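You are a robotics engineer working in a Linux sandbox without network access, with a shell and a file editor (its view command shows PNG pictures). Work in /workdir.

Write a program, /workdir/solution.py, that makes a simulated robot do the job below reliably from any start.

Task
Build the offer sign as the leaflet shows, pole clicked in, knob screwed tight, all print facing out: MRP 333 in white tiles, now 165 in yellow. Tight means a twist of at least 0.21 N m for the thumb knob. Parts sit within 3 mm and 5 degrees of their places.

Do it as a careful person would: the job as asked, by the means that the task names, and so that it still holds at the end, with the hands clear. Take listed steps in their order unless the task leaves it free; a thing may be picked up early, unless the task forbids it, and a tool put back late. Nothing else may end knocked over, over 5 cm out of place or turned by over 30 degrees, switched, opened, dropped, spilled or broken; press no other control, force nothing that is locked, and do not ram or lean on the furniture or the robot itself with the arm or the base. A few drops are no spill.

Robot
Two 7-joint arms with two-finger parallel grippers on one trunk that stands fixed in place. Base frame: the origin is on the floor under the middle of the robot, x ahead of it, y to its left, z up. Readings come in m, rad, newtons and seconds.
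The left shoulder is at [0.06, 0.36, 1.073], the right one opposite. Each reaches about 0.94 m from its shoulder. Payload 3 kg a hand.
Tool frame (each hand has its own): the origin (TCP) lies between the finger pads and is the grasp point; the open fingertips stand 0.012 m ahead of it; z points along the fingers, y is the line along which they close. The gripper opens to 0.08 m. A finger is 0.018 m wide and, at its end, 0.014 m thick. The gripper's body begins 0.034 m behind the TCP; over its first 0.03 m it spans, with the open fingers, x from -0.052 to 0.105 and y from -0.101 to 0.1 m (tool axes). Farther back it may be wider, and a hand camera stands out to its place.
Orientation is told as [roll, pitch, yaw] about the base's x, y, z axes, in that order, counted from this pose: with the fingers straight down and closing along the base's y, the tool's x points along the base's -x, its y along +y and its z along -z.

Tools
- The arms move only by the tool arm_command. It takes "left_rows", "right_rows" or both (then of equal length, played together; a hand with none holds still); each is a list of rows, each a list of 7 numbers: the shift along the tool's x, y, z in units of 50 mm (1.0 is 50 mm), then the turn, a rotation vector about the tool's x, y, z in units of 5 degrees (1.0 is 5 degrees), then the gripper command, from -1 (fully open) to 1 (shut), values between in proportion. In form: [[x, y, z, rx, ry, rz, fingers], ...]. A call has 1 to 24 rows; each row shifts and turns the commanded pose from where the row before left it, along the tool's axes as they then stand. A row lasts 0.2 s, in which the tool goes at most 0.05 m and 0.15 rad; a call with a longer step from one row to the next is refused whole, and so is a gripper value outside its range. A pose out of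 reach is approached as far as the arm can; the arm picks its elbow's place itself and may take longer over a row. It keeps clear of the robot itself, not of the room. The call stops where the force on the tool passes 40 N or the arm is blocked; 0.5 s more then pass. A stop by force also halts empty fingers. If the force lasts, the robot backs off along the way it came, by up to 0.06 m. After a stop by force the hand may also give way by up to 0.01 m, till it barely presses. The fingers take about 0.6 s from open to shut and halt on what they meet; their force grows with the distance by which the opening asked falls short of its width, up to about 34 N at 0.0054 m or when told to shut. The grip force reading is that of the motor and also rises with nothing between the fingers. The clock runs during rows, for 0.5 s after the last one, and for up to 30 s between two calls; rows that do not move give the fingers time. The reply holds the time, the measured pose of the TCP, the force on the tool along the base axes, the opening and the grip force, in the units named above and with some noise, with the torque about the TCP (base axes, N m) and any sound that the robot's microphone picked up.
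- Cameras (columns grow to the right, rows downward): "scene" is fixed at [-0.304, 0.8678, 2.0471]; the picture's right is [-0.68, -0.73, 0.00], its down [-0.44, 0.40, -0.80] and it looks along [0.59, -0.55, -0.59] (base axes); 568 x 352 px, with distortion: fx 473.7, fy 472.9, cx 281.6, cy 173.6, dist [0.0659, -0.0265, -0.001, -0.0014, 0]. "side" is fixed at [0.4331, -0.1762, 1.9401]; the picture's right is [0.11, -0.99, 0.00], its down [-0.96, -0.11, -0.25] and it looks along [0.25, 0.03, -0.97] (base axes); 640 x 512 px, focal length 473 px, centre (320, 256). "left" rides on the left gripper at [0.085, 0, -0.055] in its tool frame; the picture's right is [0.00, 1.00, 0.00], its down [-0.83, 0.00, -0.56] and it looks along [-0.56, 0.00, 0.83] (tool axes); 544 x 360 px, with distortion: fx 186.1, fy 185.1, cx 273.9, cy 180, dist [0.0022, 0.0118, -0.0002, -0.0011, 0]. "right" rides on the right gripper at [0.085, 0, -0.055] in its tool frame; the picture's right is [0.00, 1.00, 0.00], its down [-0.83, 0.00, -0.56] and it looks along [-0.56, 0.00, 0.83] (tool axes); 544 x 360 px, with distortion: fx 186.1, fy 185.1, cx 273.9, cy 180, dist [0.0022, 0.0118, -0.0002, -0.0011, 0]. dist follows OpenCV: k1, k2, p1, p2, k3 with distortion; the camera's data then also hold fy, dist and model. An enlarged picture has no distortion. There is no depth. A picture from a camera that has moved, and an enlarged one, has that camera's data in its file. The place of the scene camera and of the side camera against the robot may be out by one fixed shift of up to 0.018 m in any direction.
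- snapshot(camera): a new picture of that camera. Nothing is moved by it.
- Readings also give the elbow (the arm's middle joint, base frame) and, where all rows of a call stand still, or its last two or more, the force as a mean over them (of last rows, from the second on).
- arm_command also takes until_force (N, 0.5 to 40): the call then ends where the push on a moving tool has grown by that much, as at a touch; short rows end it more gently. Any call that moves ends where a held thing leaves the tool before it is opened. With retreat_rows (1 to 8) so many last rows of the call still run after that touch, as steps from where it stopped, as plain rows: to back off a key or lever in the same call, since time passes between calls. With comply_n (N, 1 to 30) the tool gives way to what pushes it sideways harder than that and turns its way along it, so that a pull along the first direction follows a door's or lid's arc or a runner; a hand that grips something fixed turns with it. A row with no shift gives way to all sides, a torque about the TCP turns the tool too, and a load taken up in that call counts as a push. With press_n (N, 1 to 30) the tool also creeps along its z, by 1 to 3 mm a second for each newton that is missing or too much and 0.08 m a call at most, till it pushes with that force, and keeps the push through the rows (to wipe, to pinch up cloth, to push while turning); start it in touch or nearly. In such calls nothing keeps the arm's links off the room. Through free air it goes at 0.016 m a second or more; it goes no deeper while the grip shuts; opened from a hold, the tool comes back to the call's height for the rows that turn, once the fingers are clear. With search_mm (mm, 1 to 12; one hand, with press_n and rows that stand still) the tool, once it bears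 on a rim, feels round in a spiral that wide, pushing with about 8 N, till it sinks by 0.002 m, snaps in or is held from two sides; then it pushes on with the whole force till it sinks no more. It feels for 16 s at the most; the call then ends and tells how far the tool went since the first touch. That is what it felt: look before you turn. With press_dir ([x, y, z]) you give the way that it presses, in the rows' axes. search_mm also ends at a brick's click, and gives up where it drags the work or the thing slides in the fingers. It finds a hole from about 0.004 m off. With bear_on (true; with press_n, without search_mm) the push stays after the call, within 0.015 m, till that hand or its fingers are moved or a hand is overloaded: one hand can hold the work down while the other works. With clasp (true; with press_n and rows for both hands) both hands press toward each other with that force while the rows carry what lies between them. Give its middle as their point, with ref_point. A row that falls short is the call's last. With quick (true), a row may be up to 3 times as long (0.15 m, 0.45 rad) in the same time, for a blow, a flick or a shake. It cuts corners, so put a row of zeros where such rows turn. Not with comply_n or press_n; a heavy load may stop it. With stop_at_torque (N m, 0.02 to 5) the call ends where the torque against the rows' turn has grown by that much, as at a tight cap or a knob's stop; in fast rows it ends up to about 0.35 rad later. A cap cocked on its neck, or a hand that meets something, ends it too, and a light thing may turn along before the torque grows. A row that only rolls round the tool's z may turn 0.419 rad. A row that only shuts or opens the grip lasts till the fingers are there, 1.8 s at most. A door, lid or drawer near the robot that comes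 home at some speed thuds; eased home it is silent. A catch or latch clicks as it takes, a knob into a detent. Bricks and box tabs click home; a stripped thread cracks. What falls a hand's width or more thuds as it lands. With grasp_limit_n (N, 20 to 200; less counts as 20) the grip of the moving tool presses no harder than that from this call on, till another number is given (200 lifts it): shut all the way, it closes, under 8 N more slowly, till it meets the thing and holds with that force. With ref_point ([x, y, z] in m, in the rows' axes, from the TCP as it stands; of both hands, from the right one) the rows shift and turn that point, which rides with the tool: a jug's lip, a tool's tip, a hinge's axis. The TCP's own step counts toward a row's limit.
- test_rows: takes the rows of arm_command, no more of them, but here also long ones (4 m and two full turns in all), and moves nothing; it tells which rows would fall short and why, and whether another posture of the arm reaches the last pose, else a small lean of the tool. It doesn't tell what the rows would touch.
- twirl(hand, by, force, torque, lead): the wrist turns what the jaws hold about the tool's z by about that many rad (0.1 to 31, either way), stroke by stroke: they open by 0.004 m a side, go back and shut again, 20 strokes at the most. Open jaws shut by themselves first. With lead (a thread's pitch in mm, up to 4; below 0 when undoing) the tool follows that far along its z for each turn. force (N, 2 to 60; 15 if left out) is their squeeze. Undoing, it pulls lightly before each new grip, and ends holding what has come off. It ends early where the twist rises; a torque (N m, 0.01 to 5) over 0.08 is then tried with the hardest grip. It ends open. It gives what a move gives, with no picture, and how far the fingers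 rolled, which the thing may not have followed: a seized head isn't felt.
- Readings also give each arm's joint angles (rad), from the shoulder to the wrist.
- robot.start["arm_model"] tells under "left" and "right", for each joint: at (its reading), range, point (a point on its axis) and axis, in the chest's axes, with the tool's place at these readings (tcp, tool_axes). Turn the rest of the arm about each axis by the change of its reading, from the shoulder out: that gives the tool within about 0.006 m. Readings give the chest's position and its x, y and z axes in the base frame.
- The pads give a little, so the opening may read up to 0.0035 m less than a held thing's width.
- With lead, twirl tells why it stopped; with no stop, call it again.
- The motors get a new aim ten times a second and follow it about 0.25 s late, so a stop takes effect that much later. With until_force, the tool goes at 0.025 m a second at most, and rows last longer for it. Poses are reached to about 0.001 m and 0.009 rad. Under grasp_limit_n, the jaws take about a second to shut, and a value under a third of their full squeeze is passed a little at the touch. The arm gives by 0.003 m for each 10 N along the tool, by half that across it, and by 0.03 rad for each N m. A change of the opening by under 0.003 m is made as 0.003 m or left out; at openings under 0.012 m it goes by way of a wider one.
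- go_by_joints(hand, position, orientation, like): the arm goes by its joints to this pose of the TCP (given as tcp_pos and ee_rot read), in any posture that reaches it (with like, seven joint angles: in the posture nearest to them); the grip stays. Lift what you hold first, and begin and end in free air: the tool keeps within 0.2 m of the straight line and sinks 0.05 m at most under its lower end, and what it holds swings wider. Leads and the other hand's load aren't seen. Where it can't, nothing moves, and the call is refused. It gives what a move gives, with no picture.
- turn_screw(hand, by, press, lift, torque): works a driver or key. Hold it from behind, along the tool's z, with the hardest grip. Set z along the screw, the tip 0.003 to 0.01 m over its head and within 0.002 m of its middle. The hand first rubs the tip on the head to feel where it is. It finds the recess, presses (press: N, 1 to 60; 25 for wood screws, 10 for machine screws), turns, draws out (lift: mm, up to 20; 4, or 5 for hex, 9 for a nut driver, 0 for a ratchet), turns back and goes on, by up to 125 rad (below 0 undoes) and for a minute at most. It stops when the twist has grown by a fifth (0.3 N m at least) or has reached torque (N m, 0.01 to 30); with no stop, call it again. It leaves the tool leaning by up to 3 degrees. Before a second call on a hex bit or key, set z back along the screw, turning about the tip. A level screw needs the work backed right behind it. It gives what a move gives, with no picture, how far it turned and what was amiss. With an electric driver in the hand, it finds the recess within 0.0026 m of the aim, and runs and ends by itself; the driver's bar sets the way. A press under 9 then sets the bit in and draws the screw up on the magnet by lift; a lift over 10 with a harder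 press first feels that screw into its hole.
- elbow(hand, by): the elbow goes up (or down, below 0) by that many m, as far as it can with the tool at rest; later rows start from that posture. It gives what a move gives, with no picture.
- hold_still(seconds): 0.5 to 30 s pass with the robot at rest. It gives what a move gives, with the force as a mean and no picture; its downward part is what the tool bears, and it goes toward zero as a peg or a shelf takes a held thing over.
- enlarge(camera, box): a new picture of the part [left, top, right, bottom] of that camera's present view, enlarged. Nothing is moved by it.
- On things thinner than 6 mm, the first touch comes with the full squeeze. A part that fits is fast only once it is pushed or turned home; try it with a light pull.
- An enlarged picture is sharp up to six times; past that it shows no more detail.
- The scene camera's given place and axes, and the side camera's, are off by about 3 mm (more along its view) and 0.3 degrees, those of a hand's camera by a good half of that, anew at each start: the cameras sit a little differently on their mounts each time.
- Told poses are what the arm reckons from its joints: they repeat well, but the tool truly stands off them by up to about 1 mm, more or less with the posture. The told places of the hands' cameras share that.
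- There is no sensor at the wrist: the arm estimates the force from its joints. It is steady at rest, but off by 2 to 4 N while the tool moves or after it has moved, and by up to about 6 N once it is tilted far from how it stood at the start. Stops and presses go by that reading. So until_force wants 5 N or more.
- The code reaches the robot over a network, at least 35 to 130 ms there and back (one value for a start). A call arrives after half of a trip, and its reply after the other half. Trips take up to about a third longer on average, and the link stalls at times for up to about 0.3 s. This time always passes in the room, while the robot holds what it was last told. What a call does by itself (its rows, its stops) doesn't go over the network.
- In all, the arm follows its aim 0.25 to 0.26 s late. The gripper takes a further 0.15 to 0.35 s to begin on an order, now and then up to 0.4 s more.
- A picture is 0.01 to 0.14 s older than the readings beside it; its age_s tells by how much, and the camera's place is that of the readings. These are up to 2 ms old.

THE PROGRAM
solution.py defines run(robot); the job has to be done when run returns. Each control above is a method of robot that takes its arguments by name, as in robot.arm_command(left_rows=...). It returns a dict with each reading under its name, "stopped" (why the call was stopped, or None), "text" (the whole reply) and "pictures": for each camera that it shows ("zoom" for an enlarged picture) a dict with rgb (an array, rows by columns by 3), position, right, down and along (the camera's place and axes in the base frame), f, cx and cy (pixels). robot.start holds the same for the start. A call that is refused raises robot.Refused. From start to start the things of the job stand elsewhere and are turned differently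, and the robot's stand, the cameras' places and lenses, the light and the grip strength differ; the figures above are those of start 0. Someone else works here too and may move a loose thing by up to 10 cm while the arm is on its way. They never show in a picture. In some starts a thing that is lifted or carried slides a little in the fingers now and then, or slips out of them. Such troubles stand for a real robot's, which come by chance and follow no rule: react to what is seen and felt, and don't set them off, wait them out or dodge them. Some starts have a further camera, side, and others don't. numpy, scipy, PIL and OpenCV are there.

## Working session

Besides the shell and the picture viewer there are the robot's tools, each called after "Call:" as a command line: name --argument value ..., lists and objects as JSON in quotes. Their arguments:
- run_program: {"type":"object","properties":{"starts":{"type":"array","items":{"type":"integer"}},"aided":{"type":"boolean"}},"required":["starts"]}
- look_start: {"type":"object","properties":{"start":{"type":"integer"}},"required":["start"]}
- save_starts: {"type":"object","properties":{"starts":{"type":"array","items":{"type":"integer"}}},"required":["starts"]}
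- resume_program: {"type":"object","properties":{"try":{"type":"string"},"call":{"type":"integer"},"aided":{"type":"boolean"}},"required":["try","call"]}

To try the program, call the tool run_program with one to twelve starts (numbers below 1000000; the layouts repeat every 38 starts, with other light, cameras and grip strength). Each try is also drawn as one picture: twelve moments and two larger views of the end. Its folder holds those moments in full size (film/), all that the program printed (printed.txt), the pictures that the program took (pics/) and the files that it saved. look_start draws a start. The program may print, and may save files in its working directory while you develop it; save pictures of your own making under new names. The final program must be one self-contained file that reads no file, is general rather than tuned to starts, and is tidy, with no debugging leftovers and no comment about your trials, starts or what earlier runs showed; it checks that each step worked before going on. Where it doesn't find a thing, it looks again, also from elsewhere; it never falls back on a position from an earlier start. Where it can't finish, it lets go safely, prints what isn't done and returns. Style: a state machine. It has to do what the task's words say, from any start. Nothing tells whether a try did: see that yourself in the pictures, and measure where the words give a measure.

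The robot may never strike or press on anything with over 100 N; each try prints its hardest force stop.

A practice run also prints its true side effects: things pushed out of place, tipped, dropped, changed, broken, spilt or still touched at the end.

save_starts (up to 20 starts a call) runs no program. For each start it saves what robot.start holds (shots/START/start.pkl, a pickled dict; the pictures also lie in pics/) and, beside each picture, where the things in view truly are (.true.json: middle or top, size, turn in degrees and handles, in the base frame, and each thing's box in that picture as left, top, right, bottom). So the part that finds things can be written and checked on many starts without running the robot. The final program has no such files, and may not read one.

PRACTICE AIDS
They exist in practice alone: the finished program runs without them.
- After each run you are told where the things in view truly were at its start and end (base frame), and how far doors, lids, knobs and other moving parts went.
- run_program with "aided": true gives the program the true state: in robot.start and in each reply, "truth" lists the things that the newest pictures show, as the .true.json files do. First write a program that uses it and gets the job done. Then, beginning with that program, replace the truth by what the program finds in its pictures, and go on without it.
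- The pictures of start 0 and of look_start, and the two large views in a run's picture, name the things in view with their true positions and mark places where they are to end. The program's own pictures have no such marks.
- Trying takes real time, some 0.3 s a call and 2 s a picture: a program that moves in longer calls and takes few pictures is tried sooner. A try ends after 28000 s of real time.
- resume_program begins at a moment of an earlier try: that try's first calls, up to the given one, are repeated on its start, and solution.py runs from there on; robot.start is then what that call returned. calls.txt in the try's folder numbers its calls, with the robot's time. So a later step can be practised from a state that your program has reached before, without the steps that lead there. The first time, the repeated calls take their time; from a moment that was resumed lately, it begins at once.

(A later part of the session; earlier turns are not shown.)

```bash
cd /workdir && cat src/70_eyes.py
```

```text
# ---------------------------------------------------------------------------
# Looking: where to stand, how to find a thing, and how to measure it.
# ---------------------------------------------------------------------------

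HINT = 0.16
SURVEY_STANDS = [(0.52, 0.25), (0.47, 0.36), (0.5, 0.17)]
# How far a thing may stand off its believed pose: mm along, and degrees about, the base axes.
SWAY = {FOOT: ((4, 4, 0.5), (0, 0, 2)), POLE: ((4, 4, 0.7), (0.7, 0.7, 2)), FRAME: ((4, 4, 3), (2, 2, 2)),
        KNOB: ((4, 4, 0.6), (0, 0, 4)), RACK: ((4, 4, 0.5), (0, 0, 1.5)), HOLDER: ((4, 4, 0.5), (0, 0, 1.5)),
        **{shape: ((3, 3, 1), (1, 1, 1.5)) for shape in CARDS}}


def shows(thing, match, expected=True):
    """Whether a match is good enough.  A large part has many faint edges; a colourless, tumbled one has look-alikes."""
    if thing.shape.size > 0.1:
        return match.score > (0.28 if expected else 0.36)
    plain = thing.shape in (POLE, WHITE_TILE) or thing.shape is KNOB and abs(match.pose[2, 2]) < 0.99
    return match.score > (0.33 if expected else 0.5 if thing.fallen and plain else 0.42)


class Eyes:
    """Keeps the world up to date with what the hands' cameras see."""

    def __init__(self, world):
        self.world, self.arms, self.near_misses = world, world.arms, []

    def park(self, arm):
        """Takes an arm to its rest, and there into its usual posture if it has lost that."""
        def off_rest():
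            return arm.wrist(arm.rest)[0] - arm.wrist(arm.aim)[0]

        for goal in (nudged(arm.aim, off_rest()), arm.rest):
            if arm.contorted():
                with suppress(NoWay):
                    arm.go(*self.world.route(arm, goal))
                if np.linalg.norm(off_rest()) < 0.15:
                    arm.unwind()
        if distance(arm.pose, arm.rest) > 0.02:
            arm.go(*self.world.route(arm, arm.rest))

    def travel(self, arm, goal):
        """Takes an arm to a pose, with the other one out of the way."""
        self.park(self.world.other(arm))
        if arm.contorted() and not self.world.load_of(arm):
            self.park(arm)
        arm.go(*self.world.route(arm, goal))

    def stands(self, arms, points, span, slant, yaw, floor, blockers, seen=()):
        """Arms and poses from which a camera shows the points, with the hand above the floor; the best first."""
        world, stands = self.world, []
        target = (points.min(axis=0) + points.max(axis=0)) / 2
        for arm, extra, more_slant, more_yaw in product(arms, (0, 0.06, 0.12), (0, -12, 12, 24), (0, 25, -25, 50, -50)):
            pose = arm.viewpoint(target, span + extra, (slant + more_slant) * DEG, (yaw + more_yaw) * DEG)
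            if arm.reaches(pose, 0.015) and world.lowest(arm, pose) > floor:
                eye = arm.camera(pose)[:3, 3]
                covered = np.any([shape.hides(place, eye, points) for shape, place in blockers], axis=0).mean()
                alike = sum(np.linalg.norm(unit(view.eye - target) - unit(eye - target)) < 0.35 for view in seen)
                cost = (2 * covered + alike + 4 * extra + abs(more_slant) / 100 + abs(more_yaw) / 200
                        + 0.4 * distance(arm.pose, pose) + 0.5 * bool(world.load_of(arm)))
                stands.append((cost, arm, pose))
        return [stand[1:] for stand in sorted(stands, key=lambda stand: stand[0])]

    def stand_over(self, points, span, slant=32, yaw=0, floor=0.0, hidden=(), seen=()):
        """Brings a camera to where it shows the points well, and otherwise than the views seen.  Gives its arm."""
        world = self.world
        for arm, pose in self.stands(self.arms, points, span, slant, yaw, floor, world.bodies(*hidden), seen):
            if world.room(arm, pose, max(arm.gap, arm.opening)) > SAFE_GAP - MM:
                self.travel(arm, pose)
                return arm
        raise NoWay("no camera can be brought there")

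    def view_of(self, thing):
        """A view of a thing from close by, and of a card's face.  If need be, a camera is brought there."""
        def shows_well(arm):
            sight = carry(invert(thing.pose), arm.camera()[:3, 3]) - thing.shape.middle
            edge_on = thing.shape in CARDS and abs(unit(sight)[1]) < 0.35
            return np.linalg.norm(sight) < 0.4 and arm.faces(thing.corners) and not edge_on

        ready = sorted(filter(shows_well, self.arms), key=lambda arm: distance(arm.camera(), thing.pose))
        arm = ready[0] if ready else self.stand_over(thing.corners, 0.14 + thing.shape.size, 45, hidden=[thing])
        return self.look_past(arm, thing.corners, 0.02)

    def look_past(self, arm, points, margin):
        """A view of the points, in which the other hand may stand."""
        view, other = arm.look_at(points, margin), self.world.other(arm)
        view.blockers += [(finger_shape(round(other.gap / MM)), other.pose), (HAND, other.pose)]
        return view

    def side_view(self, holder, seat):
        """The other camera's view of a held part over its seat, set right by the seat's base; or None.

        A part can slide only between the pads, so the view is taken along the line on which the fingers close."""
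        world = self.world
        arm, part, base = world.other(holder), world.load_of(holder), seat.base
        across = holder.pose[:3, 1] * np.sign(holder.pose[:3, 1] @ (1, -arm.handedness, 0))
        yaw = float(np.clip(math.atan2(across[1], across[0]) / DEG, -65, 65))
        points = np.vstack([part.edges_near(seat.mouth, 0.2 if part is world.pole else 0.08), base.edges_near(seat.mouth, 0.04)])
        blockers = world.bodies(part) + world.arm_bodies(holder, holder.pose, holder.gap)
        stands = [pose for _, pose in self.stands([arm], points, 0.27, 60, yaw, 0.0, blockers)]
        for pose in islice((pose for pose in stands if world.leeway(arm, pose, arm.gap) > SAFE_GAP - MM), 3):
            with suppress(NoWay):
                arm.go(*world.route(arm, pose))
                view = self.look_past(arm, points, 0.02)
                freedom = np.hstack([freedoms(view.camera, (4, 4, 0.5)), freedoms(rotation=(0.5, 0.5, 0.7))])
                match = self.match(base, [view], freedom, seat.mouth)
                if shows(base, match):
                    view.camera = nudged(view.camera, seat.mouth - carry(match.pose @ invert(base.pose), seat.mouth))
                    return view
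        return None

    def sway(self, thing, share=1.0):
        move, rotation = SWAY[thing.shape]
        if thing is self.world.frame and self.world.knob.fast:
            move, rotation = (4, 4, 1.5), (0.5, 0.5, 2)
        return freedoms(np.eye(4), move, rotation) * share

    def match(self, thing, views, freedom, pivot=None):
        world = self.world
        parts = world.family(thing) if thing is world.rack else [thing]
        return fit(world.whole(thing) if parts[1:] else thing.shape, thing.pose, views, freedom, world.bodies(*parts), pivot)

    def measure(self, thing, views, freedom):
        """Fits a thing's pose to the views; gives whether it showed in them."""
        match = self.match(thing, views, freedom)
        if shows(thing, match):
            thing.pose = match.pose
        return shows(thing, match)

    def hidden(self, thing, views):
        return exposure(thing.shape, thing.pose, views, self.world.bodies(thing))[0] < 0.3

    def require(self, thing, views, freedom):
        """Measures a thing, unless others hide it.  If it does not show, it or what it sits in has to be looked for."""
        if self.measure(thing, views, freedom):
            thing.misses = 0
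        elif not self.hidden(thing, views):
            thing.misses += 1
            if thing.misses % 2 or not thing.fast:
                if thing.misses % 2 == 0 and thing.seat:
                    thing.lose()
                thing.root.sure = False
                raise Setback(f"the {thing.name} is not where it was")
        if thing.fallen and thing.shape in CARDS:
            pose = oriented(thing.shape, thing.pose, views, self.world.bodies(thing))
            if angle_between(pose, thing.pose) > 1:
                thing.attach(None, pose)
                raise Setback(f"the {thing.name} is the other way round")

    def observe(self, arm, thing, share=1.0):
        freedom = self.sway(thing, share)
        if thing.shape in CARDS and abs(arm.pose[:3, 1] @ thing.pose[:3, 1]) > 0.7:
            freedom = freedoms(thing.pose, (0.8, 3, 0.6), (1, 0.4, 1.5)) * share
        self.require(thing, [arm.look_at(thing.corners)], freedom)

    def observe_load(self, arm, views):
        """Measures how a part sits between the fingers.  The more it seems to have swung, the clearer that has to show.

        The disc may also have rolled, if it is held by its rim.
        A view from the side has the last word on how far to its left or right the part is."""
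        part, tool = self.world.load_of(arm), arm.pose
        fit_from = partial(fit, part.shape, views=views, others=self.world.bodies(part), pivot=tool[:3, 3])
        play, skew = 2.5 if views[1:] else 0.8, 0.15 if arm.grip.width < 5 * MM else 0.6
        if part.shape is DISC and arm.grip.width > DISC.size:
            rolled = [turned_about(part.pose, (0, 0, 55 * MM), part.pose[:3, 1] * angle * DEG) for angle in range(-30, 31, 5)]
            freedom = np.hstack([freedoms(tool, (2, 0.6, 2), (0, 2, 0)), freedoms(part.pose, rotation=(0, 3, 0))])
            part.pose = max((fit_from(pose, freedom=freedom) for pose in rolled), key=lambda match: match.score).pose
        match = fit_from(part.pose, freedom=freedoms(tool, (play, 0.6, play), (skew, 1.2, skew)))
        best = match.score
        for angle in sorted(range(-84, 85, 7), key=abs):
            if abs(angle) <= 21 or best < 0.45:
                slid = fit_from(tool @ turn(EY, angle * DEG) @ part.offset, freedom=freedoms(tool, (7, 0.7, 7), (skew, 4, skew)))
                credit = slid.score - 0.04 - abs(angle) / 400
                if credit > best:
                    match, best = slid, credit
        if not shows(part, match):
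            raise Setback(f"the {part.name} does not show in the hand")
        part.pose = match.pose
        for view in views[1:]:
            match = fit_from(part.pose, views=[view], freedom=freedoms(view.camera, (2.5, 1.5, 0)))
            if match.score > 0.4:
                part.pose = nudged(part.pose, view.camera[:3, 0] * (view.camera[:3, 0] @ (match.pose - part.pose)[:3, 3]))

    def centre_on_stud(self, views):
        """The stud has some play in the frame's hole, so the knob's seat is taken to be where the stud shows."""
        frame = self.world.frame
        pole = frame.pose @ invert(at(FRAME_ON_POLE))
        match = fit(STUD, pole, views, freedoms(move=(1.5, 1.5, 1)), self.world.bodies(self.world.pole))
        if match.score > 0.4:
            frame.pose = nudged(frame.pose, (match.pose - pole)[:3, 3] * (1, 1, 0))

    def find(self, thing, spots, views):
        """The best match round the spots for a thing with all that sits in it."""
        world = self.world
        levels = (TABLE_TOP,) if thing in (world.rack, world.holder, world.foot) else LEVELS
        return find(world.whole(thing), ways_to_rest(thing.shape, thing.fallen), [spot[:2] for spot in spots], views,
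                    world.bodies(*world.family(thing)), levels)

    def survey(self):
        """Finds the rack, by it the station, and roughly the other large things."""
        world = self.world
        for x, y in SURVEY_STANDS:
            views = []
            for arm in self.arms:
                arm.go(shift(x, arm.handedness * y, 1.17) @ turn(EY, -15 * DEG) @ DOWN)
                views += [arm.look_at([(ahead, arm.handedness * (y + aside), 0.93) for ahead in (0.55, 0.9)
                                       for aside in band], 0) for band in ((-0.3, 0.03), (-0.03, 0.3))]
            rack = self.find(world.rack, list(product(np.arange(0.5, 0.9, CELL), np.arange(0, 0.56, CELL))), views)
            if rack.score > 1.5 * HINT:
                break
        else:
            raise Setback("the tile rack is nowhere to be seen")
        world.station.pose = world.rack.pose = rack.pose
        spots = world.table_spots(np.arange(0.2, 0.93, CELL), np.arange(-0.06, 0.27, CELL))
        for thing in (world.holder, world.foot, world.frame):
            match = self.find(thing, spots, views)
            if match.score > HINT:
                thing.pose = match.pose

    def glimpse(self, thing, target, slant, yaw):
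        """Looks from afar round a point of the table, and gives the best match."""
        world = self.world
        whole, floor = world.whole(thing), self.floor_over(thing)
        spots = np.array([(target[0] + x, target[1] + y, HOLDER_TOP) for x, y in product((-CELL, 0, CELL), repeat=2)])
        arm = self.stand_over(spots + 0.015 * EZ, 0.27, slant, yaw, floor, world.family(thing))
        view = arm.look_at(np.vstack([spots, spots + whole.size * EZ]), 0.03 + whole.size / 3)
        return self.find(thing, spots, [view.without(world.bodies(thing), thing.shape) if thing.fallen else view])

    def floor_over(self, thing):
        """A height above which a hand cannot touch the thing, wherever it stands."""
        return FOOT_TOP + self.world.whole(thing).corners[:, 2].max() + 0.012

    def confirm(self, thing, pose, slant, yaw):
        """Looks closely at where a thing seems to be.  Gives whether it is there."""
        world = self.world
        family, whole = world.family(thing), world.whole(thing)
        corners = carry(pose, whole.corners)
        arm = self.stand_over(corners, 0.13 + 0.7 * whole.size, slant, yaw, self.floor_over(thing), family)
        match = self.find(thing, [carry(pose, thing.shape.middle)], [arm.look_at(corners, 0.025)])
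        if match.score > HINT:
            view = arm.look_at(carry(match.pose, whole.corners))
            match = fit(whole, match.pose, [view], self.sway(thing), world.bodies(*family))
            if shows(thing, match, expected=bool(family[1:]) and near(match.pose, thing.pose, 6 * MM, 3 * DEG)):
                thing.pose, thing.sure = match.pose, True
        return thing.sure

    def look_for(self, thing, target, slant, yaw):
        """Gives whether a thing is found round a point.  If it is gone from where it just was, it is near."""
        with suppress(NoWay):
            for _ in range(2):
                match = self.glimpse(thing, target, slant, yaw)
                if match.score > HINT and (
                        self.examine(thing, match.pose) if thing.fallen else self.confirm(thing, match.pose, slant, yaw)):
                    return True
                if match.score < 2 * HINT:
                    break
                target = carry(match.pose, thing.shape.middle)
        return False

    def views_round(self, thing, points, span, margin):
        """Views of the points from up to three sides."""
        views = []
        for slant, yaw in ((14, 0), (38, 45), (38, -45)):
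            with suppress(NoWay):
                arm = self.stand_over(points, span, slant, yaw, self.floor_over(thing), [thing], views)
                views.append(arm.look_at(points, margin))
        return views

    def examine(self, part, pose):
        """Looks closely and from several sides at where a fallen part seems to be.  Gives whether it is there."""
        shape, others = part.shape, self.world.bodies(part)
        views = self.views_round(part, carry(pose, shape.corners), 0.13 + 0.7 * shape.size, 0.025)
        poses = varied(shape, carry(pose, [shape.middle]), pose[None, :3, :3], 12000, 15 * MM, self.world.chance)
        for pose, score in tumble(shape, poses, views, others, self.world.chance)[:1] if views else ():
            match = fit(shape, pose, views, slack(shape, pose) / 2, others)
            if score > 2 * HINT and not part.doubtful(match.pose):
                if shows(part, match, expected=False):
                    part.pose, part.sure = laid_flat(shape, match.pose), True
                elif match.score > 2.5 * HINT:
                    self.near_misses.append(match)
        return part.sure

    def look_round(self, part, target):
        """Gives whether a fallen part is found round a point: first from afar, then closely where it seems to be."""
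        shape, others, tried = part.shape, self.world.bodies(part), []
        area = [(target[0] + x, target[1] + y, HOLDER_TOP + 0.015) for x, y in product((-0.1, 0, 0.1), repeat=2)]
        views = self.views_round(part, np.array([target, *area]), 0.3, 0.06 + shape.size / 3)
        if views:
            for pose, score in tumble(shape, scatter(shape, target, 0.18, views, others, self.world.chance), views, others, self.world.chance):
                middle = carry(pose, shape.middle)
                fresh = all(np.linalg.norm(middle - each) > 0.03 for each in tried) and not part.doubtful(pose)
                if fresh and score > 1.3 * HINT and len(tried) < 3:
                    tried.append(middle)
                    if self.examine(part, pose):
                        return True
        return False

    def look_in(self, part, seat):
        """Gives whether a part that was lost sits in this seat."""
        world = self.world
        with world.supposing():
            part.attach(seat.base, seat.offsets[0], seat)
            there = self.measure(part, [self.view_of(part)], freedoms(move=(2, 2, 6), rotation=(2, 2, 2)))
            offset = part.offset
        if there:
            part.attach(seat.base, offset, seat)
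        return there

    def hunt(self, thing, most=None):
        """Looks for a thing round where it was, and then all over the table, from several sides.

        If it shows clearly nowhere, it is for once taken to be where it most nearly showed."""
        world, self.near_misses = self.world, []
        for arm in self.arms:
            lack = self.floor_over(thing) - world.lowest(arm, arm.pose)
            if lack > 0:
                with suppress(NoWay):
                    arm.go(*world.route(arm, arm.within_reach(raised(arm.pose, lack))))
        hint = thing.middle if thing.known else carry(world.station.pose, (0.7, 0.05, 0))
        by_nearness = partial(sorted, key=lambda spot: np.linalg.norm(spot - hint))
        table = by_nearness(world.table_spots(np.arange(-0.18, 0.95, 0.22), (-0.02, 0.18)))
        sides = ((30, 0), (10, 0), (26, 45), (26, -45))
        looks = [(self.look_for, hint, *side) for side in sides if thing.known]
        if thing.fallen:
            areas = by_nearness(world.table_spots(np.arange(-0.2, 0.9, 0.26), [0.04]))
            looks, sides = [(self.look_round, hint), *looks[:2], *((self.look_round, area) for area in areas)], sides[:2]
        looks += [(self.look_for, spot, *side) for spots in (table[:5], table[5:]) for side in sides for spot in spots]
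        if not any(look(thing, *where) for look, *where in looks[:most]) and self.near_misses and not thing.guessed:
            thing.pose = laid_flat(thing.shape, max(self.near_misses, key=lambda match: match.score).pose)
            thing.sure = thing.guessed = True
        return thing.sure

    def read_tiles(self, slant):
        """Reads the digits of the tiles in the rack."""
        world = self.world
        tiles = [tile for tile in world.tiles if tile.base is world.rack]
        arm = self.stand_over(np.vstack([tile.corners for tile in tiles]), 0.22, slant, hidden=world.family(world.rack))
        for shape in TILES:
            row = [tile for tile in tiles if tile.shape is shape]
            view = arm.look_at(np.vstack([tile.corners for tile in row]))
            for tile in row:
                match = self.match(tile, [view], self.sway(tile, 0.6))
                if shows(tile, match):
                    tile.digit = read_digit(shape, match.pose, view) or tile.digit
```

```bash
cd /workdir && cat src/60_world.py src/65_grips.py
```

```text
# ---------------------------------------------------------------------------
# The world as it is believed to be, and free ways through it.
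# ---------------------------------------------------------------------------

SAFE_GAP, LOAD_GAP, ARM_GAP, FOREARM_RADIUS = 14 * MM, 20 * MM, 45 * MM, 0.06
MOST_LEGS = 400


class Thing:
    """Something that stands on its own, sits in a seat of another thing, or is held by an arm."""

    def __init__(self, name, shape):
        self.name, self.shape = name, shape
        self.base = self.seat = self.offset = self.digit = None
        self.sure = self.fast = self.fallen = self.guessed = False
        self.misses, self.sightings = 0, []

    @property
    def root(self):
        return self.base.root if isinstance(self.base, Thing) else self

    @property
    def known(self):
        return self.root.offset is not None

    @property
    def pose(self):
        return self.offset if self.base is None else self.base.pose @ self.offset

    @pose.setter
    def pose(self, pose):
        self.offset = pose if self.base is None else invert(self.base.pose) @ pose

    @property
    def body(self):
        return self.shape, self.pose

    @property
    def corners(self):
        return carry(self.pose, self.shape.corners)

    @property
    def middle(self):
        return carry(self.pose, self.shape.middle)

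    @property
    def lift(self):
        """How far it has to be drawn straight up to come free."""
        return (self.seat.entry if self.seat else SLOT_DEPTH * MM if self.shape in CARDS else 8 * MM) + 5 * MM

    def edges_near(self, point, reach):
        """A few points of those edges that are within reach of the point."""
        points = carry(self.pose, self.shape.points)
        return points[thinned(np.flatnonzero(np.linalg.norm(points - point, axis=1) < reach), 30)]

    def doubtful(self, pose):
        """Whether it has seemed to lie there again and again, and could never be picked up."""
        return sum(np.linalg.norm(carry(pose, self.shape.middle) - each) < 0.015 for each in self.sightings) >= 3

    def attach(self, base, offset, seat=None):
        self.base, self.offset, self.seat = base, offset, seat
        self.sure, self.fast = True, False

    def lose(self):
        """Keeps the pose only as a hint of where to look."""
        self.attach(None, self.pose)
        self.sure, self.fallen = False, True


class Seat:
    """A place on a base for a part of one shape, whose tip enters it so many mm above its end."""

    def __init__(self, base, shape, offset, entry, tip=(0, 0, 0)):
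        self.base, self.shape, self.entry, self.tip = base, shape, entry * MM, np.array(tip) * MM
        self.offsets = [offset @ spin for spin in spins_of(shape)]

    @property
    def mouth(self):
        return carry(self.base.pose, carry(self.offsets[0], self.tip) + self.entry * EZ)

    def goal(self, offset):
        """Where the part is to end; a tilt of the base counts only for the place of the mouth."""
        return righted(self.base.pose, self.mouth) @ offset

    def nearest(self, offset):
        return min(self.offsets, key=lambda each: angle_between(each, offset))

    def misfit(self, offset):
        """How far a part with this offset stands beside its seat, above it, and tilted or turned in it."""
        error = invert(self.nearest(offset)) @ offset
        move = carry(error, self.shape.middle) - self.shape.middle
        angle = tilt_of(error) if self.shape is KNOB else angle_between(np.eye(4), error)
        return math.hypot(*move[:2]), move[2], angle


class World:
    def __init__(self, arms):
        self.arms, self.chance = arms, np.random.default_rng(0)
        self.station, self.rack = Thing("station", STATION), Thing("tile rack", RACK)
        self.holder, self.foot = Thing("parts holder", HOLDER), Thing("foot", FOOT)
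        self.pole, self.frame, self.knob = Thing("pole", POLE), Thing("frame", FRAME), Thing("knob", KNOB)
        self.plate, self.disc = Thing("name plate", PLATE), Thing("disc", DISC)
        self.tiles = [Thing("white tile", WHITE_TILE) for _ in RACK_WHITE]
        self.tiles += [Thing("yellow tile", YELLOW_TILE) for _ in RACK_YELLOW]
        self.things = [self.station, self.rack, self.holder, self.foot, self.pole, self.frame, self.knob,
                       self.plate, self.disc, *self.tiles]
        stored = [(tile, self.rack, place) for tile, place in zip(self.tiles, RACK_WHITE + RACK_YELLOW)]
        stored += [(self.plate, self.holder, HOLDER_PLATE), (self.disc, self.holder, HOLDER_DISC),
                   (self.pole, self.holder, HOLDER_POLE)]
        for part, base, place in stored:
            part.attach(base, at(place), Seat(base, part.shape, at(place), SOCKET_DEPTH if part is self.pole else SLOT_DEPTH))

    def bare_place(self, shape, pose):
        """A place on the table, as a seat."""
        return Seat(self.station, shape, invert(self.station.pose) @ pose, 0.0)

    def clear_for(self, part, pose, *but):
        """Whether a part at this pose would stand clear of the other things."""
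        return clearance([(part.shape, pose)], self.bodies(part, *but), 5 * MM) == 5 * MM

    def set_in(self, part, seat, offset):
        if seat.base is self.station:
            part.attach(None, seat.goal(offset))
            part.fallen = True
        else:
            part.attach(seat.base, seat.offsets[0] if part is self.pole else offset, seat)

    def true_up(self):
        """Takes each part to sit true in its seat.  The foot follows what was last seen of the frame on it."""
        if self.frame.root is self.foot:
            place = carry(self.frame.pose, np.array(KNOB_ON_FRAME) * MM)
            self.foot.pose = standing((*place[:2], self.foot.pose[2, 3]), heading_of(self.frame.pose))
        for thing in self.things:
            if thing.seat:
                thing.offset = thing.seat.nearest(thing.offset)

    @contextmanager
    def supposing(self):
        """Undoes, on leaving, all that was changed in the world."""
        saved = [dict(vars(thing)) for thing in self.things]
        try:
            yield
        finally:
            for thing, state in zip(self.things, saved):
                vars(thing).update(state)

    def occupant(self, seat):
        return next((thing for thing in self.things if thing.seat is seat), None)

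    def load_of(self, arm):
        return next((thing for thing in self.things if thing.base is arm), None)

    def other(self, arm):
        return next(other for other in self.arms if other is not arm)

    def family(self, root):
        return [thing for thing in self.things if thing.root is root]

    def whole(self, root):
        """The shape of a thing together with all that sits in it."""
        shape = Shape()
        for thing in self.family(root):
            pose, link = np.eye(4), thing
            while link is not root:
                pose, link = link.offset @ pose, link.base
            shape.add(thing.shape, pose)
        return shape

    def bodies(self, *but):
        return [thing.body for thing in self.things if thing.known and thing not in but]

    def table_spots(self, rights, backs):
        """Points of the table top, given in m to the right of and behind the middle of the station."""
        return carry(self.station.pose, [(right, back, 0.0) for right, back in product(rights, backs)])

    def arm_bodies(self, arm, pose, opening, *but):
        load = self.load_of(arm)
        bodies = [(finger_shape(round(opening / MM)), pose), (HAND, pose)]
        return bodies + ([(load.shape, pose @ load.offset)] if load and load not in but else [])

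    def lowest(self, arm, pose):
        return min(carry(place, shape.corners)[:, 2].min() for shape, place in self.arm_bodies(arm, pose, arm.gap))

    def room(self, arm, pose, opening, *but, most=SAFE_GAP):
        """The least clearance of the arm and its load at a pose, as far as it is under most."""
        obstacles = self.bodies(self.load_of(arm), *but)
        forearm = arm.forearm(pose)
        least = min([shape.nearest(place, forearm, most + FOREARM_RADIUS) - FOREARM_RADIUS
                     for shape, place in obstacles], default=most)
        return clearance(self.arm_bodies(arm, pose, opening, *but), obstacles, least)

    def leeway(self, arm, pose, opening, most=SAFE_GAP):
        """Like room, but the other arm counts too, and has to be given a wider berth."""
        other = self.other(arm)
        hands = self.arm_bodies(arm, pose, opening), self.arm_bodies(other, other.pose, other.gap)
        forearms = arm.forearm(pose), other.forearm(other.pose)
        apart = min(ARM_GAP, np.linalg.norm(forearms[0][:, None] - forearms[1], axis=2).min() - 2 * FOREARM_RADIUS)
        for hand, forearm in zip(hands, forearms[::-1]):
            for shape, place in hand:
                apart = shape.nearest(place, forearm, apart + FOREARM_RADIUS) - FOREARM_RADIUS
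        return min(self.room(arm, pose, opening, most=most), clearance(*hands, apart) + most - ARM_GAP)

    def risk(self, points):
        """How bad it would be if a part fell from each of these points.

        From higher up it scatters wider, and it is lost beyond the table's edge, out of reach, or under the sign."""
        _, back, height = np.moveaxis(carry(invert(self.station.pose), points), -1, 0)
        losses = [(1.0, back - TABLE_FRONT * MM), (0.7, 0.22 - back)]
        if self.frame.root is self.foot:
            losses.append((0.4, np.linalg.norm((points - self.foot.middle)[..., :2], axis=-1) - 0.05))
        return height + sum(odds * (1 - np.tanh(margin / (0.015 + 0.6 * height))) / 2 for odds, margin in losses)

    def route(self, arm, goal):
        """The poses by which the arm gets to the goal without touching anything."""
        way = self.load_of(arm) and Passage(self, arm, goal, LOAD_GAP).careful_way()
        passage = Passage(self, arm, goal, SAFE_GAP)
        return way or passage.plain_way() or passage.explored_way()


class Passage:
    """The ways from an arm's pose to a goal that keep a gap to all things, or less of it near their ends."""

    def __init__(self, world, arm, goal, gap):
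        self.world, self.arm, self.start, self.goal, self.gap = world, arm, arm.aim, goal, gap
        self.opening, self.known = max(arm.opening, arm.gap), {}
        self.ends = [(pose, world.leeway(arm, pose, self.opening, gap)) for pose in (arm.aim, goal)]
        self.least_spare = min(0.006, arm.spare_reach(arm.aim), arm.spare_reach(goal)) - MM
        self.most_cock = max(MOST_COCK, arm.cock(arm.aim), arm.cock(goal)) + 3 * DEG

    def free(self, pose):
        need = min(self.gap, *(room + 0.2 * distance(pose, end) for end, room in self.ends)) - 2 * MM
        joints_allow = self.arm.spare_reach(pose) > self.least_spare and self.arm.cock(pose) < self.most_cock
        return joints_allow and self.world.leeway(self.arm, pose, self.opening, self.gap) >= need

    def blocked(self, first, second):
        """A share of the straight way between two poses at which it is not free; 0 if there is none."""
        key = first.tobytes() + second.tobytes()
            count = math.ceil(self.arm.length(first, second) / 0.016 + 1e-9)
            shares = [step / count for step in sorted(range(1, count + 1), key=lambda step: -(step & -step))]
            self.known[key] = next((share for share in shares if not self.free(*self.arm.path(first, second, [share]))), 0)

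    def detours(self):
        """The stopping places of some usual ways, the plainest first."""
        arm, ends = self.arm, (self.start, self.goal)
        yield []
        top = max(end[2, 3] for end in ends)
        for back, rise in product((0.0, 0.07, 0.15), (0.0, 0.04, 0.08, 0.13, 0.19)):
            vias = [arm.within_reach(nudged(end, (-back, 0, top + rise - end[2, 3]))) for end in ends]
            yield [via for via, end in zip(vias, ends) if distance(via, end) > 4 * MM]
            if rise and arm.length(*vias) > 0.15:
                halfway = arm.path(*vias, [0.5])[0]
                yield [vias[0], arm.within_reach(nudged(halfway, (-0.12, 0, 0.03))), vias[1]]

    def plain_way(self):
        for vias in self.detours():
            legs = list(zip([self.start, *vias], [*vias, self.goal]))
            if not any(self.blocked(*leg) for leg in (legs[0], *legs[:0:-1])):
                return [*vias, self.goal]
        return None

    def random_stops(self, count):
        """Free poses round the straight way, between its two ends, and at what share of the way each is turned."""
        arm, chance = self.arm, np.random.default_rng(0)
        shares = np.clip(chance.uniform(-0.25, 1.25, count), 0, 1)
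        low, high = sorted((self.start[2, 3], self.goal[2, 3]))
        moves = chance.normal(0, (0.025, 0.008, 0), (count, 3)) * chance.integers(3, size=(count, 1))
        heights = chance.uniform(low - 0.02, high + 0.08, count)
        stops = [(arm.within_reach(nudged(pose, move + (height - pose[2, 3]) * EZ), 0.008), share)
                 for pose, move, height, share in zip(arm.path(self.start, self.goal, shares), moves, heights, shares)]
        return map(np.array, zip((self.start, 0), *(stop for stop in stops if self.free(stop[0])), (self.goal, 1)))

    def careful_way(self):
        """The way on which a fall of the load would do the least harm, or None.

        Legs are checked only along the cheapest way.  One that is blocked takes those that pass close by with it."""
        load, (poses, shares) = self.world.load_of(self.arm), self.random_stops(300)
        middles = (poses @ load.offset @ shift(*load.shape.middle))[:, :3, 3]
        places = np.c_[middles, 0.1 * self.arm.turning(self.start, self.goal) * shares]
        legs = places - places[:, None]
        lengths = np.linalg.norm(legs, axis=2) + 1e-6
        risks = [self.world.risk(middles[:, None] + legs[..., :3] * share) for share in (0.1, 0.37, 0.63, 0.9)]
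        costs = (np.maximum(lengths, 3 * abs(legs[..., 3])) + 0.04) * np.mean(risks, axis=0)
        for _ in range(MOST_LEGS):
            way = cheapest_path(costs)
            leg = next((leg for leg in zip(way, way[1:]) if self.blocked(*poses[list(leg)])), None)
            if not leg:
                return list(poses[way[1:]])
            block = places[leg[0]] + legs[leg] * self.blocked(*poses[list(leg)])
            along = np.clip(np.einsum("ik,ijk->ij", block - places, legs) / lengths ** 2, 0, 1)
            misses = np.linalg.norm((places - block)[:, None] + legs * along[..., None], axis=2)
            costs[misses < min(0.012, 0.3 * np.linalg.norm(places[[0, -1]] - block, axis=1).min())] = costs[leg] = np.inf
        return None

    def explored_way(self):
        """Grows random branches from both ends until two of them meet, and then leaves out what it can."""
        arm, chance, trees = self.arm, np.random.default_rng(0), ([[self.start]], [[self.goal]])
        for side in (0, 1) * 250:
            branch, other = (tree[chance.integers(len(tree))] for tree in (trees[side], trees[1 - side]))
            step = chance.uniform(0.02, 0.12)
            pose = arm.path(branch[-1], other[-1], [chance.uniform(-step, 4 * step) * chance.integers(2)])[0]
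            pose = arm.within_reach(nudged(pose, chance.normal((-0.2, 0, 0.3), 0.6) * step), 0.008)
            if not self.blocked(branch[-1], pose):
                trees[side].append(branch + [pose])
                other = min(trees[1 - side], key=lambda each: arm.length(each[-1], pose))
                if not self.blocked(pose, other[-1]):
                    way = (branch + [pose] + other[::-1])[::1 - 2 * side]
                    for via in way[1:-1]:
                        index = next(index for index, each in enumerate(way) if each is via)
                        if not self.blocked(way[index - 1], way[index + 1]):
                            del way[index]
                    return way[1:]
        raise NoWay(f"the {arm.side} arm has no free way")


def cheapest_path(costs):
    """The cheapest path from the first to the last row of a table of costs; empty if there is none."""
    before, path = dijkstra(costs, indices=0, return_predecessors=True)[1], [len(costs) - 1]
    while path[0] > 0:
        path.insert(0, before[path[0]])
    return [] if path[0] else path


# ---------------------------------------------------------------------------
# Grips: the usual ones, and makeshifts for parts that have fallen.
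# ---------------------------------------------------------------------------

MAKESHIFT = 2.5
KNOB_GRASP, KNOB_LOOSE = 21.0, 6.0
ALL_ROUND = range(-180, 180, 15)

# pose: the tool in the part's axes.  short: how far above the end of a slot the part has to be let go.
# feel: how far past the pose the fingertips feel for what the part lies on.
Grip = namedtuple("Grip", "pose width opening cost short feel")


def grip(point, spin, lean, width, opening, cost=0.0, back=0.0, roll=0.0, short=0.0, feel=0.0):
    """With no spin or roll the fingers close along the part's x, and the camera and the lean are to its front."""
    pose = at(point) @ turn(EY, roll * DEG) @ turn(EZ, spin * DEG) @ turn(EX, lean * DEG)
    pose = pose @ turn(EZ, math.pi / 2) @ DOWN @ at((0, 0, -back))
    return Grip(pose, width * MM, opening * MM, cost, short * MM, feel * MM)


def tip_depth(lean):
    """How many mm the fingertips reach below the TCP when the fingers lean by so many degrees."""
    sine, cosine = abs(math.sin(lean * DEG)), math.cos(lean * DEG)
    return max(5.5 * sine + 12 * cosine, 8.9 * sine + 9.3 * cosine)


def edge_grips(width, height, opening):
    """A tile in a row is held by the upper ends of its sides, so that the fingers clear its neighbours."""
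    return [grip((0, 2.5 - 12 * math.sin(lean * DEG), height - 8 + tip_depth(lean)), 0, lean, width - 1, opening,
                 (abs(lean - 28) - lean) / 100, short=9) for lean in (28, 21, 35, 42, 49)]


def face_grips(point, cost=0.0, back=0.0, leans=range(-45, 46, 9), short=0.0):
    """A card is pinched by its faces, with the TCP drawn back from the point along the fingers."""
    return [grip(point, spin, way * lean, 3.5, 16, cost, back, short=short)
            for spin, way in ((90, 1), (270, -1)) for lean in leans]


def knob_grips():
    """Round its head: from above, from the side of the boss, or with the very tips of the fingers."""
    above = [((0, 0, KNOB_GRASP), lean, 0, 0.0) for lean in (0, 10, 20, 27, 34, 40)]
    aside = [((0, 0, 17), lean, 2.5, 0.2) for lean in (40, 50)]
    below = [((0, 0, 11), lean, 2.5, 0.2) for lean in (130, 140)]
    tips = [((0, 0, 17), lean, 8, 0.8) for lean in (30, 35, 40, 45, 52, 59)]
    return [grip(point, 0, side * lean, 27.2, 46, cost, back)
            for point, lean, back, cost in above + aside + below + tips for side in {1, -1}]


def tip_grips(x, z, roll, width, thickness=3.8, cost=0.0):
    """A part that lies flat is taken across its width with the fingertips."""
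    grips, hover = [], 0.6 + thickness / 3.8
    for face, tilt, (spin, way) in product((1, -1), (0, 20, -20, 31, -31, 38, -38, 46, -46), ((0, 1), (180, -1))):
        point = (x, face * (thickness / 2 - hover - tip_depth(tilt)), z)
        grips.append(grip(point, spin, way * face * (90 - tilt), width - 1, min(width + 9, 79.5), MAKESHIFT + cost,
                          roll=roll, short=9 * (thickness < 5), feel=hover + 1.4))
    return grips


def card_makeshifts(width, height):
    """Across a card that lies flat, and by the faces at any corner or side of one that stands or leans."""
    grips = []
    for span, length, roll in ((width, height, 0), (height, width, 90)):
        for inset, cost in ((length / 2, 0.0), (11, 0.1), (1.5, 0.5)) if span < 72 else ():
            for along in {length / 2 - inset, inset - length / 2}:
                grips += tip_grips(*((along, height / 2) if roll else (0, height / 2 + along)), roll, span, cost=cost)
    for x, z in set(product((-1, 0, 1), repeat=2)) - {(0, 0)}:
        leans = [lean for lean in ALL_ROUND if abs(wrapped(lean * DEG - math.atan2(x, z))) < 62 * DEG]
        grips += face_grips((x * (width / 2 - 3), 0, height / 2 + z * (height / 2 - 3)), MAKESHIFT, leans=leans, short=9)
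    return grips


GRIPS = {
    FOOT: [grip((0, 0, 40), spin, lean, 25.5, 50) for spin in (0, 90, 270) for lean in range(-30, 31, 10)],
    POLE: [grip((0, 0, 158), 0, lean, 16, 40) for lean in range(-40, 41, 10)],
    FRAME: [grip((0, back, 110), spin, way * lean, 23.7, 46, cost) for spin, way, cost in ((180, 1, 0.0), (0, -1, 0.6))
            for lean, back in ((-17, 0), (-9, 0), (0, 0), (10, 2))]
           + [grip((0, -6.8, 112), spin, lean, 37.3, 56, 0.8) for spin in (90, 270) for lean in range(-27, 28, 9)],
    KNOB: knob_grips(),
    YELLOW_TILE: edge_grips(40, 61, 42.7) + face_grips((0, 0, 58), 0.5),
    WHITE_TILE: edge_grips(30, 43, 38) + face_grips((0, 0, 42), 0.5),
    PLATE: [each for x in (0, 12, -12, 25, -25, -38) for each in face_grips((x, 0, 42), abs(x) / 100)],
    DISC: face_grips((0, 0, 55), back=16),
}
MAKESHIFTS = {
    POLE: [each for z, cost in ((125, 0.0), (158, 0.1), (85, 0.1), (50, 0.3), (15, 0.8))
           for each in tip_grips(0, z, 0, 17, 16, cost)],
    FRAME: [grip(point, spin, lean, 23.7, 42, MAKESHIFT)
            for point, spin, lean in product(((0, 0, 110), (0, 3, 85)), (0, 180), ALL_ROUND)]
           + [grip(point, spin, lean, 2.9, 21, MAKESHIFT + 1, short=math.inf)
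              for point, spin, lean in product(((-105.5, -63, 26), (-105.5, -4, 40), (105.5, -4, 40)), (0, 180), ALL_ROUND)],
    KNOB: [grip((0, 0, 17), 0, lean, 27.2, 42, MAKESHIFT, back) for lean in ALL_ROUND for back in (1, 8)],
    YELLOW_TILE: card_makeshifts(40, 61),
    WHITE_TILE: card_makeshifts(30, 43),
    PLATE: card_makeshifts(110, 45),
    DISC: [each for roll in (0, 22, -22, 44, -44) for each in tip_grips(0, 55, roll, 72, cost=abs(roll) / 100)]
          + face_grips((0, 0, 55), MAKESHIFT, 27, range(-135, 136, 15), 9) + face_grips((0, 0, 4), MAKESHIFT, 0, range(120, 241, 15)),
}
```

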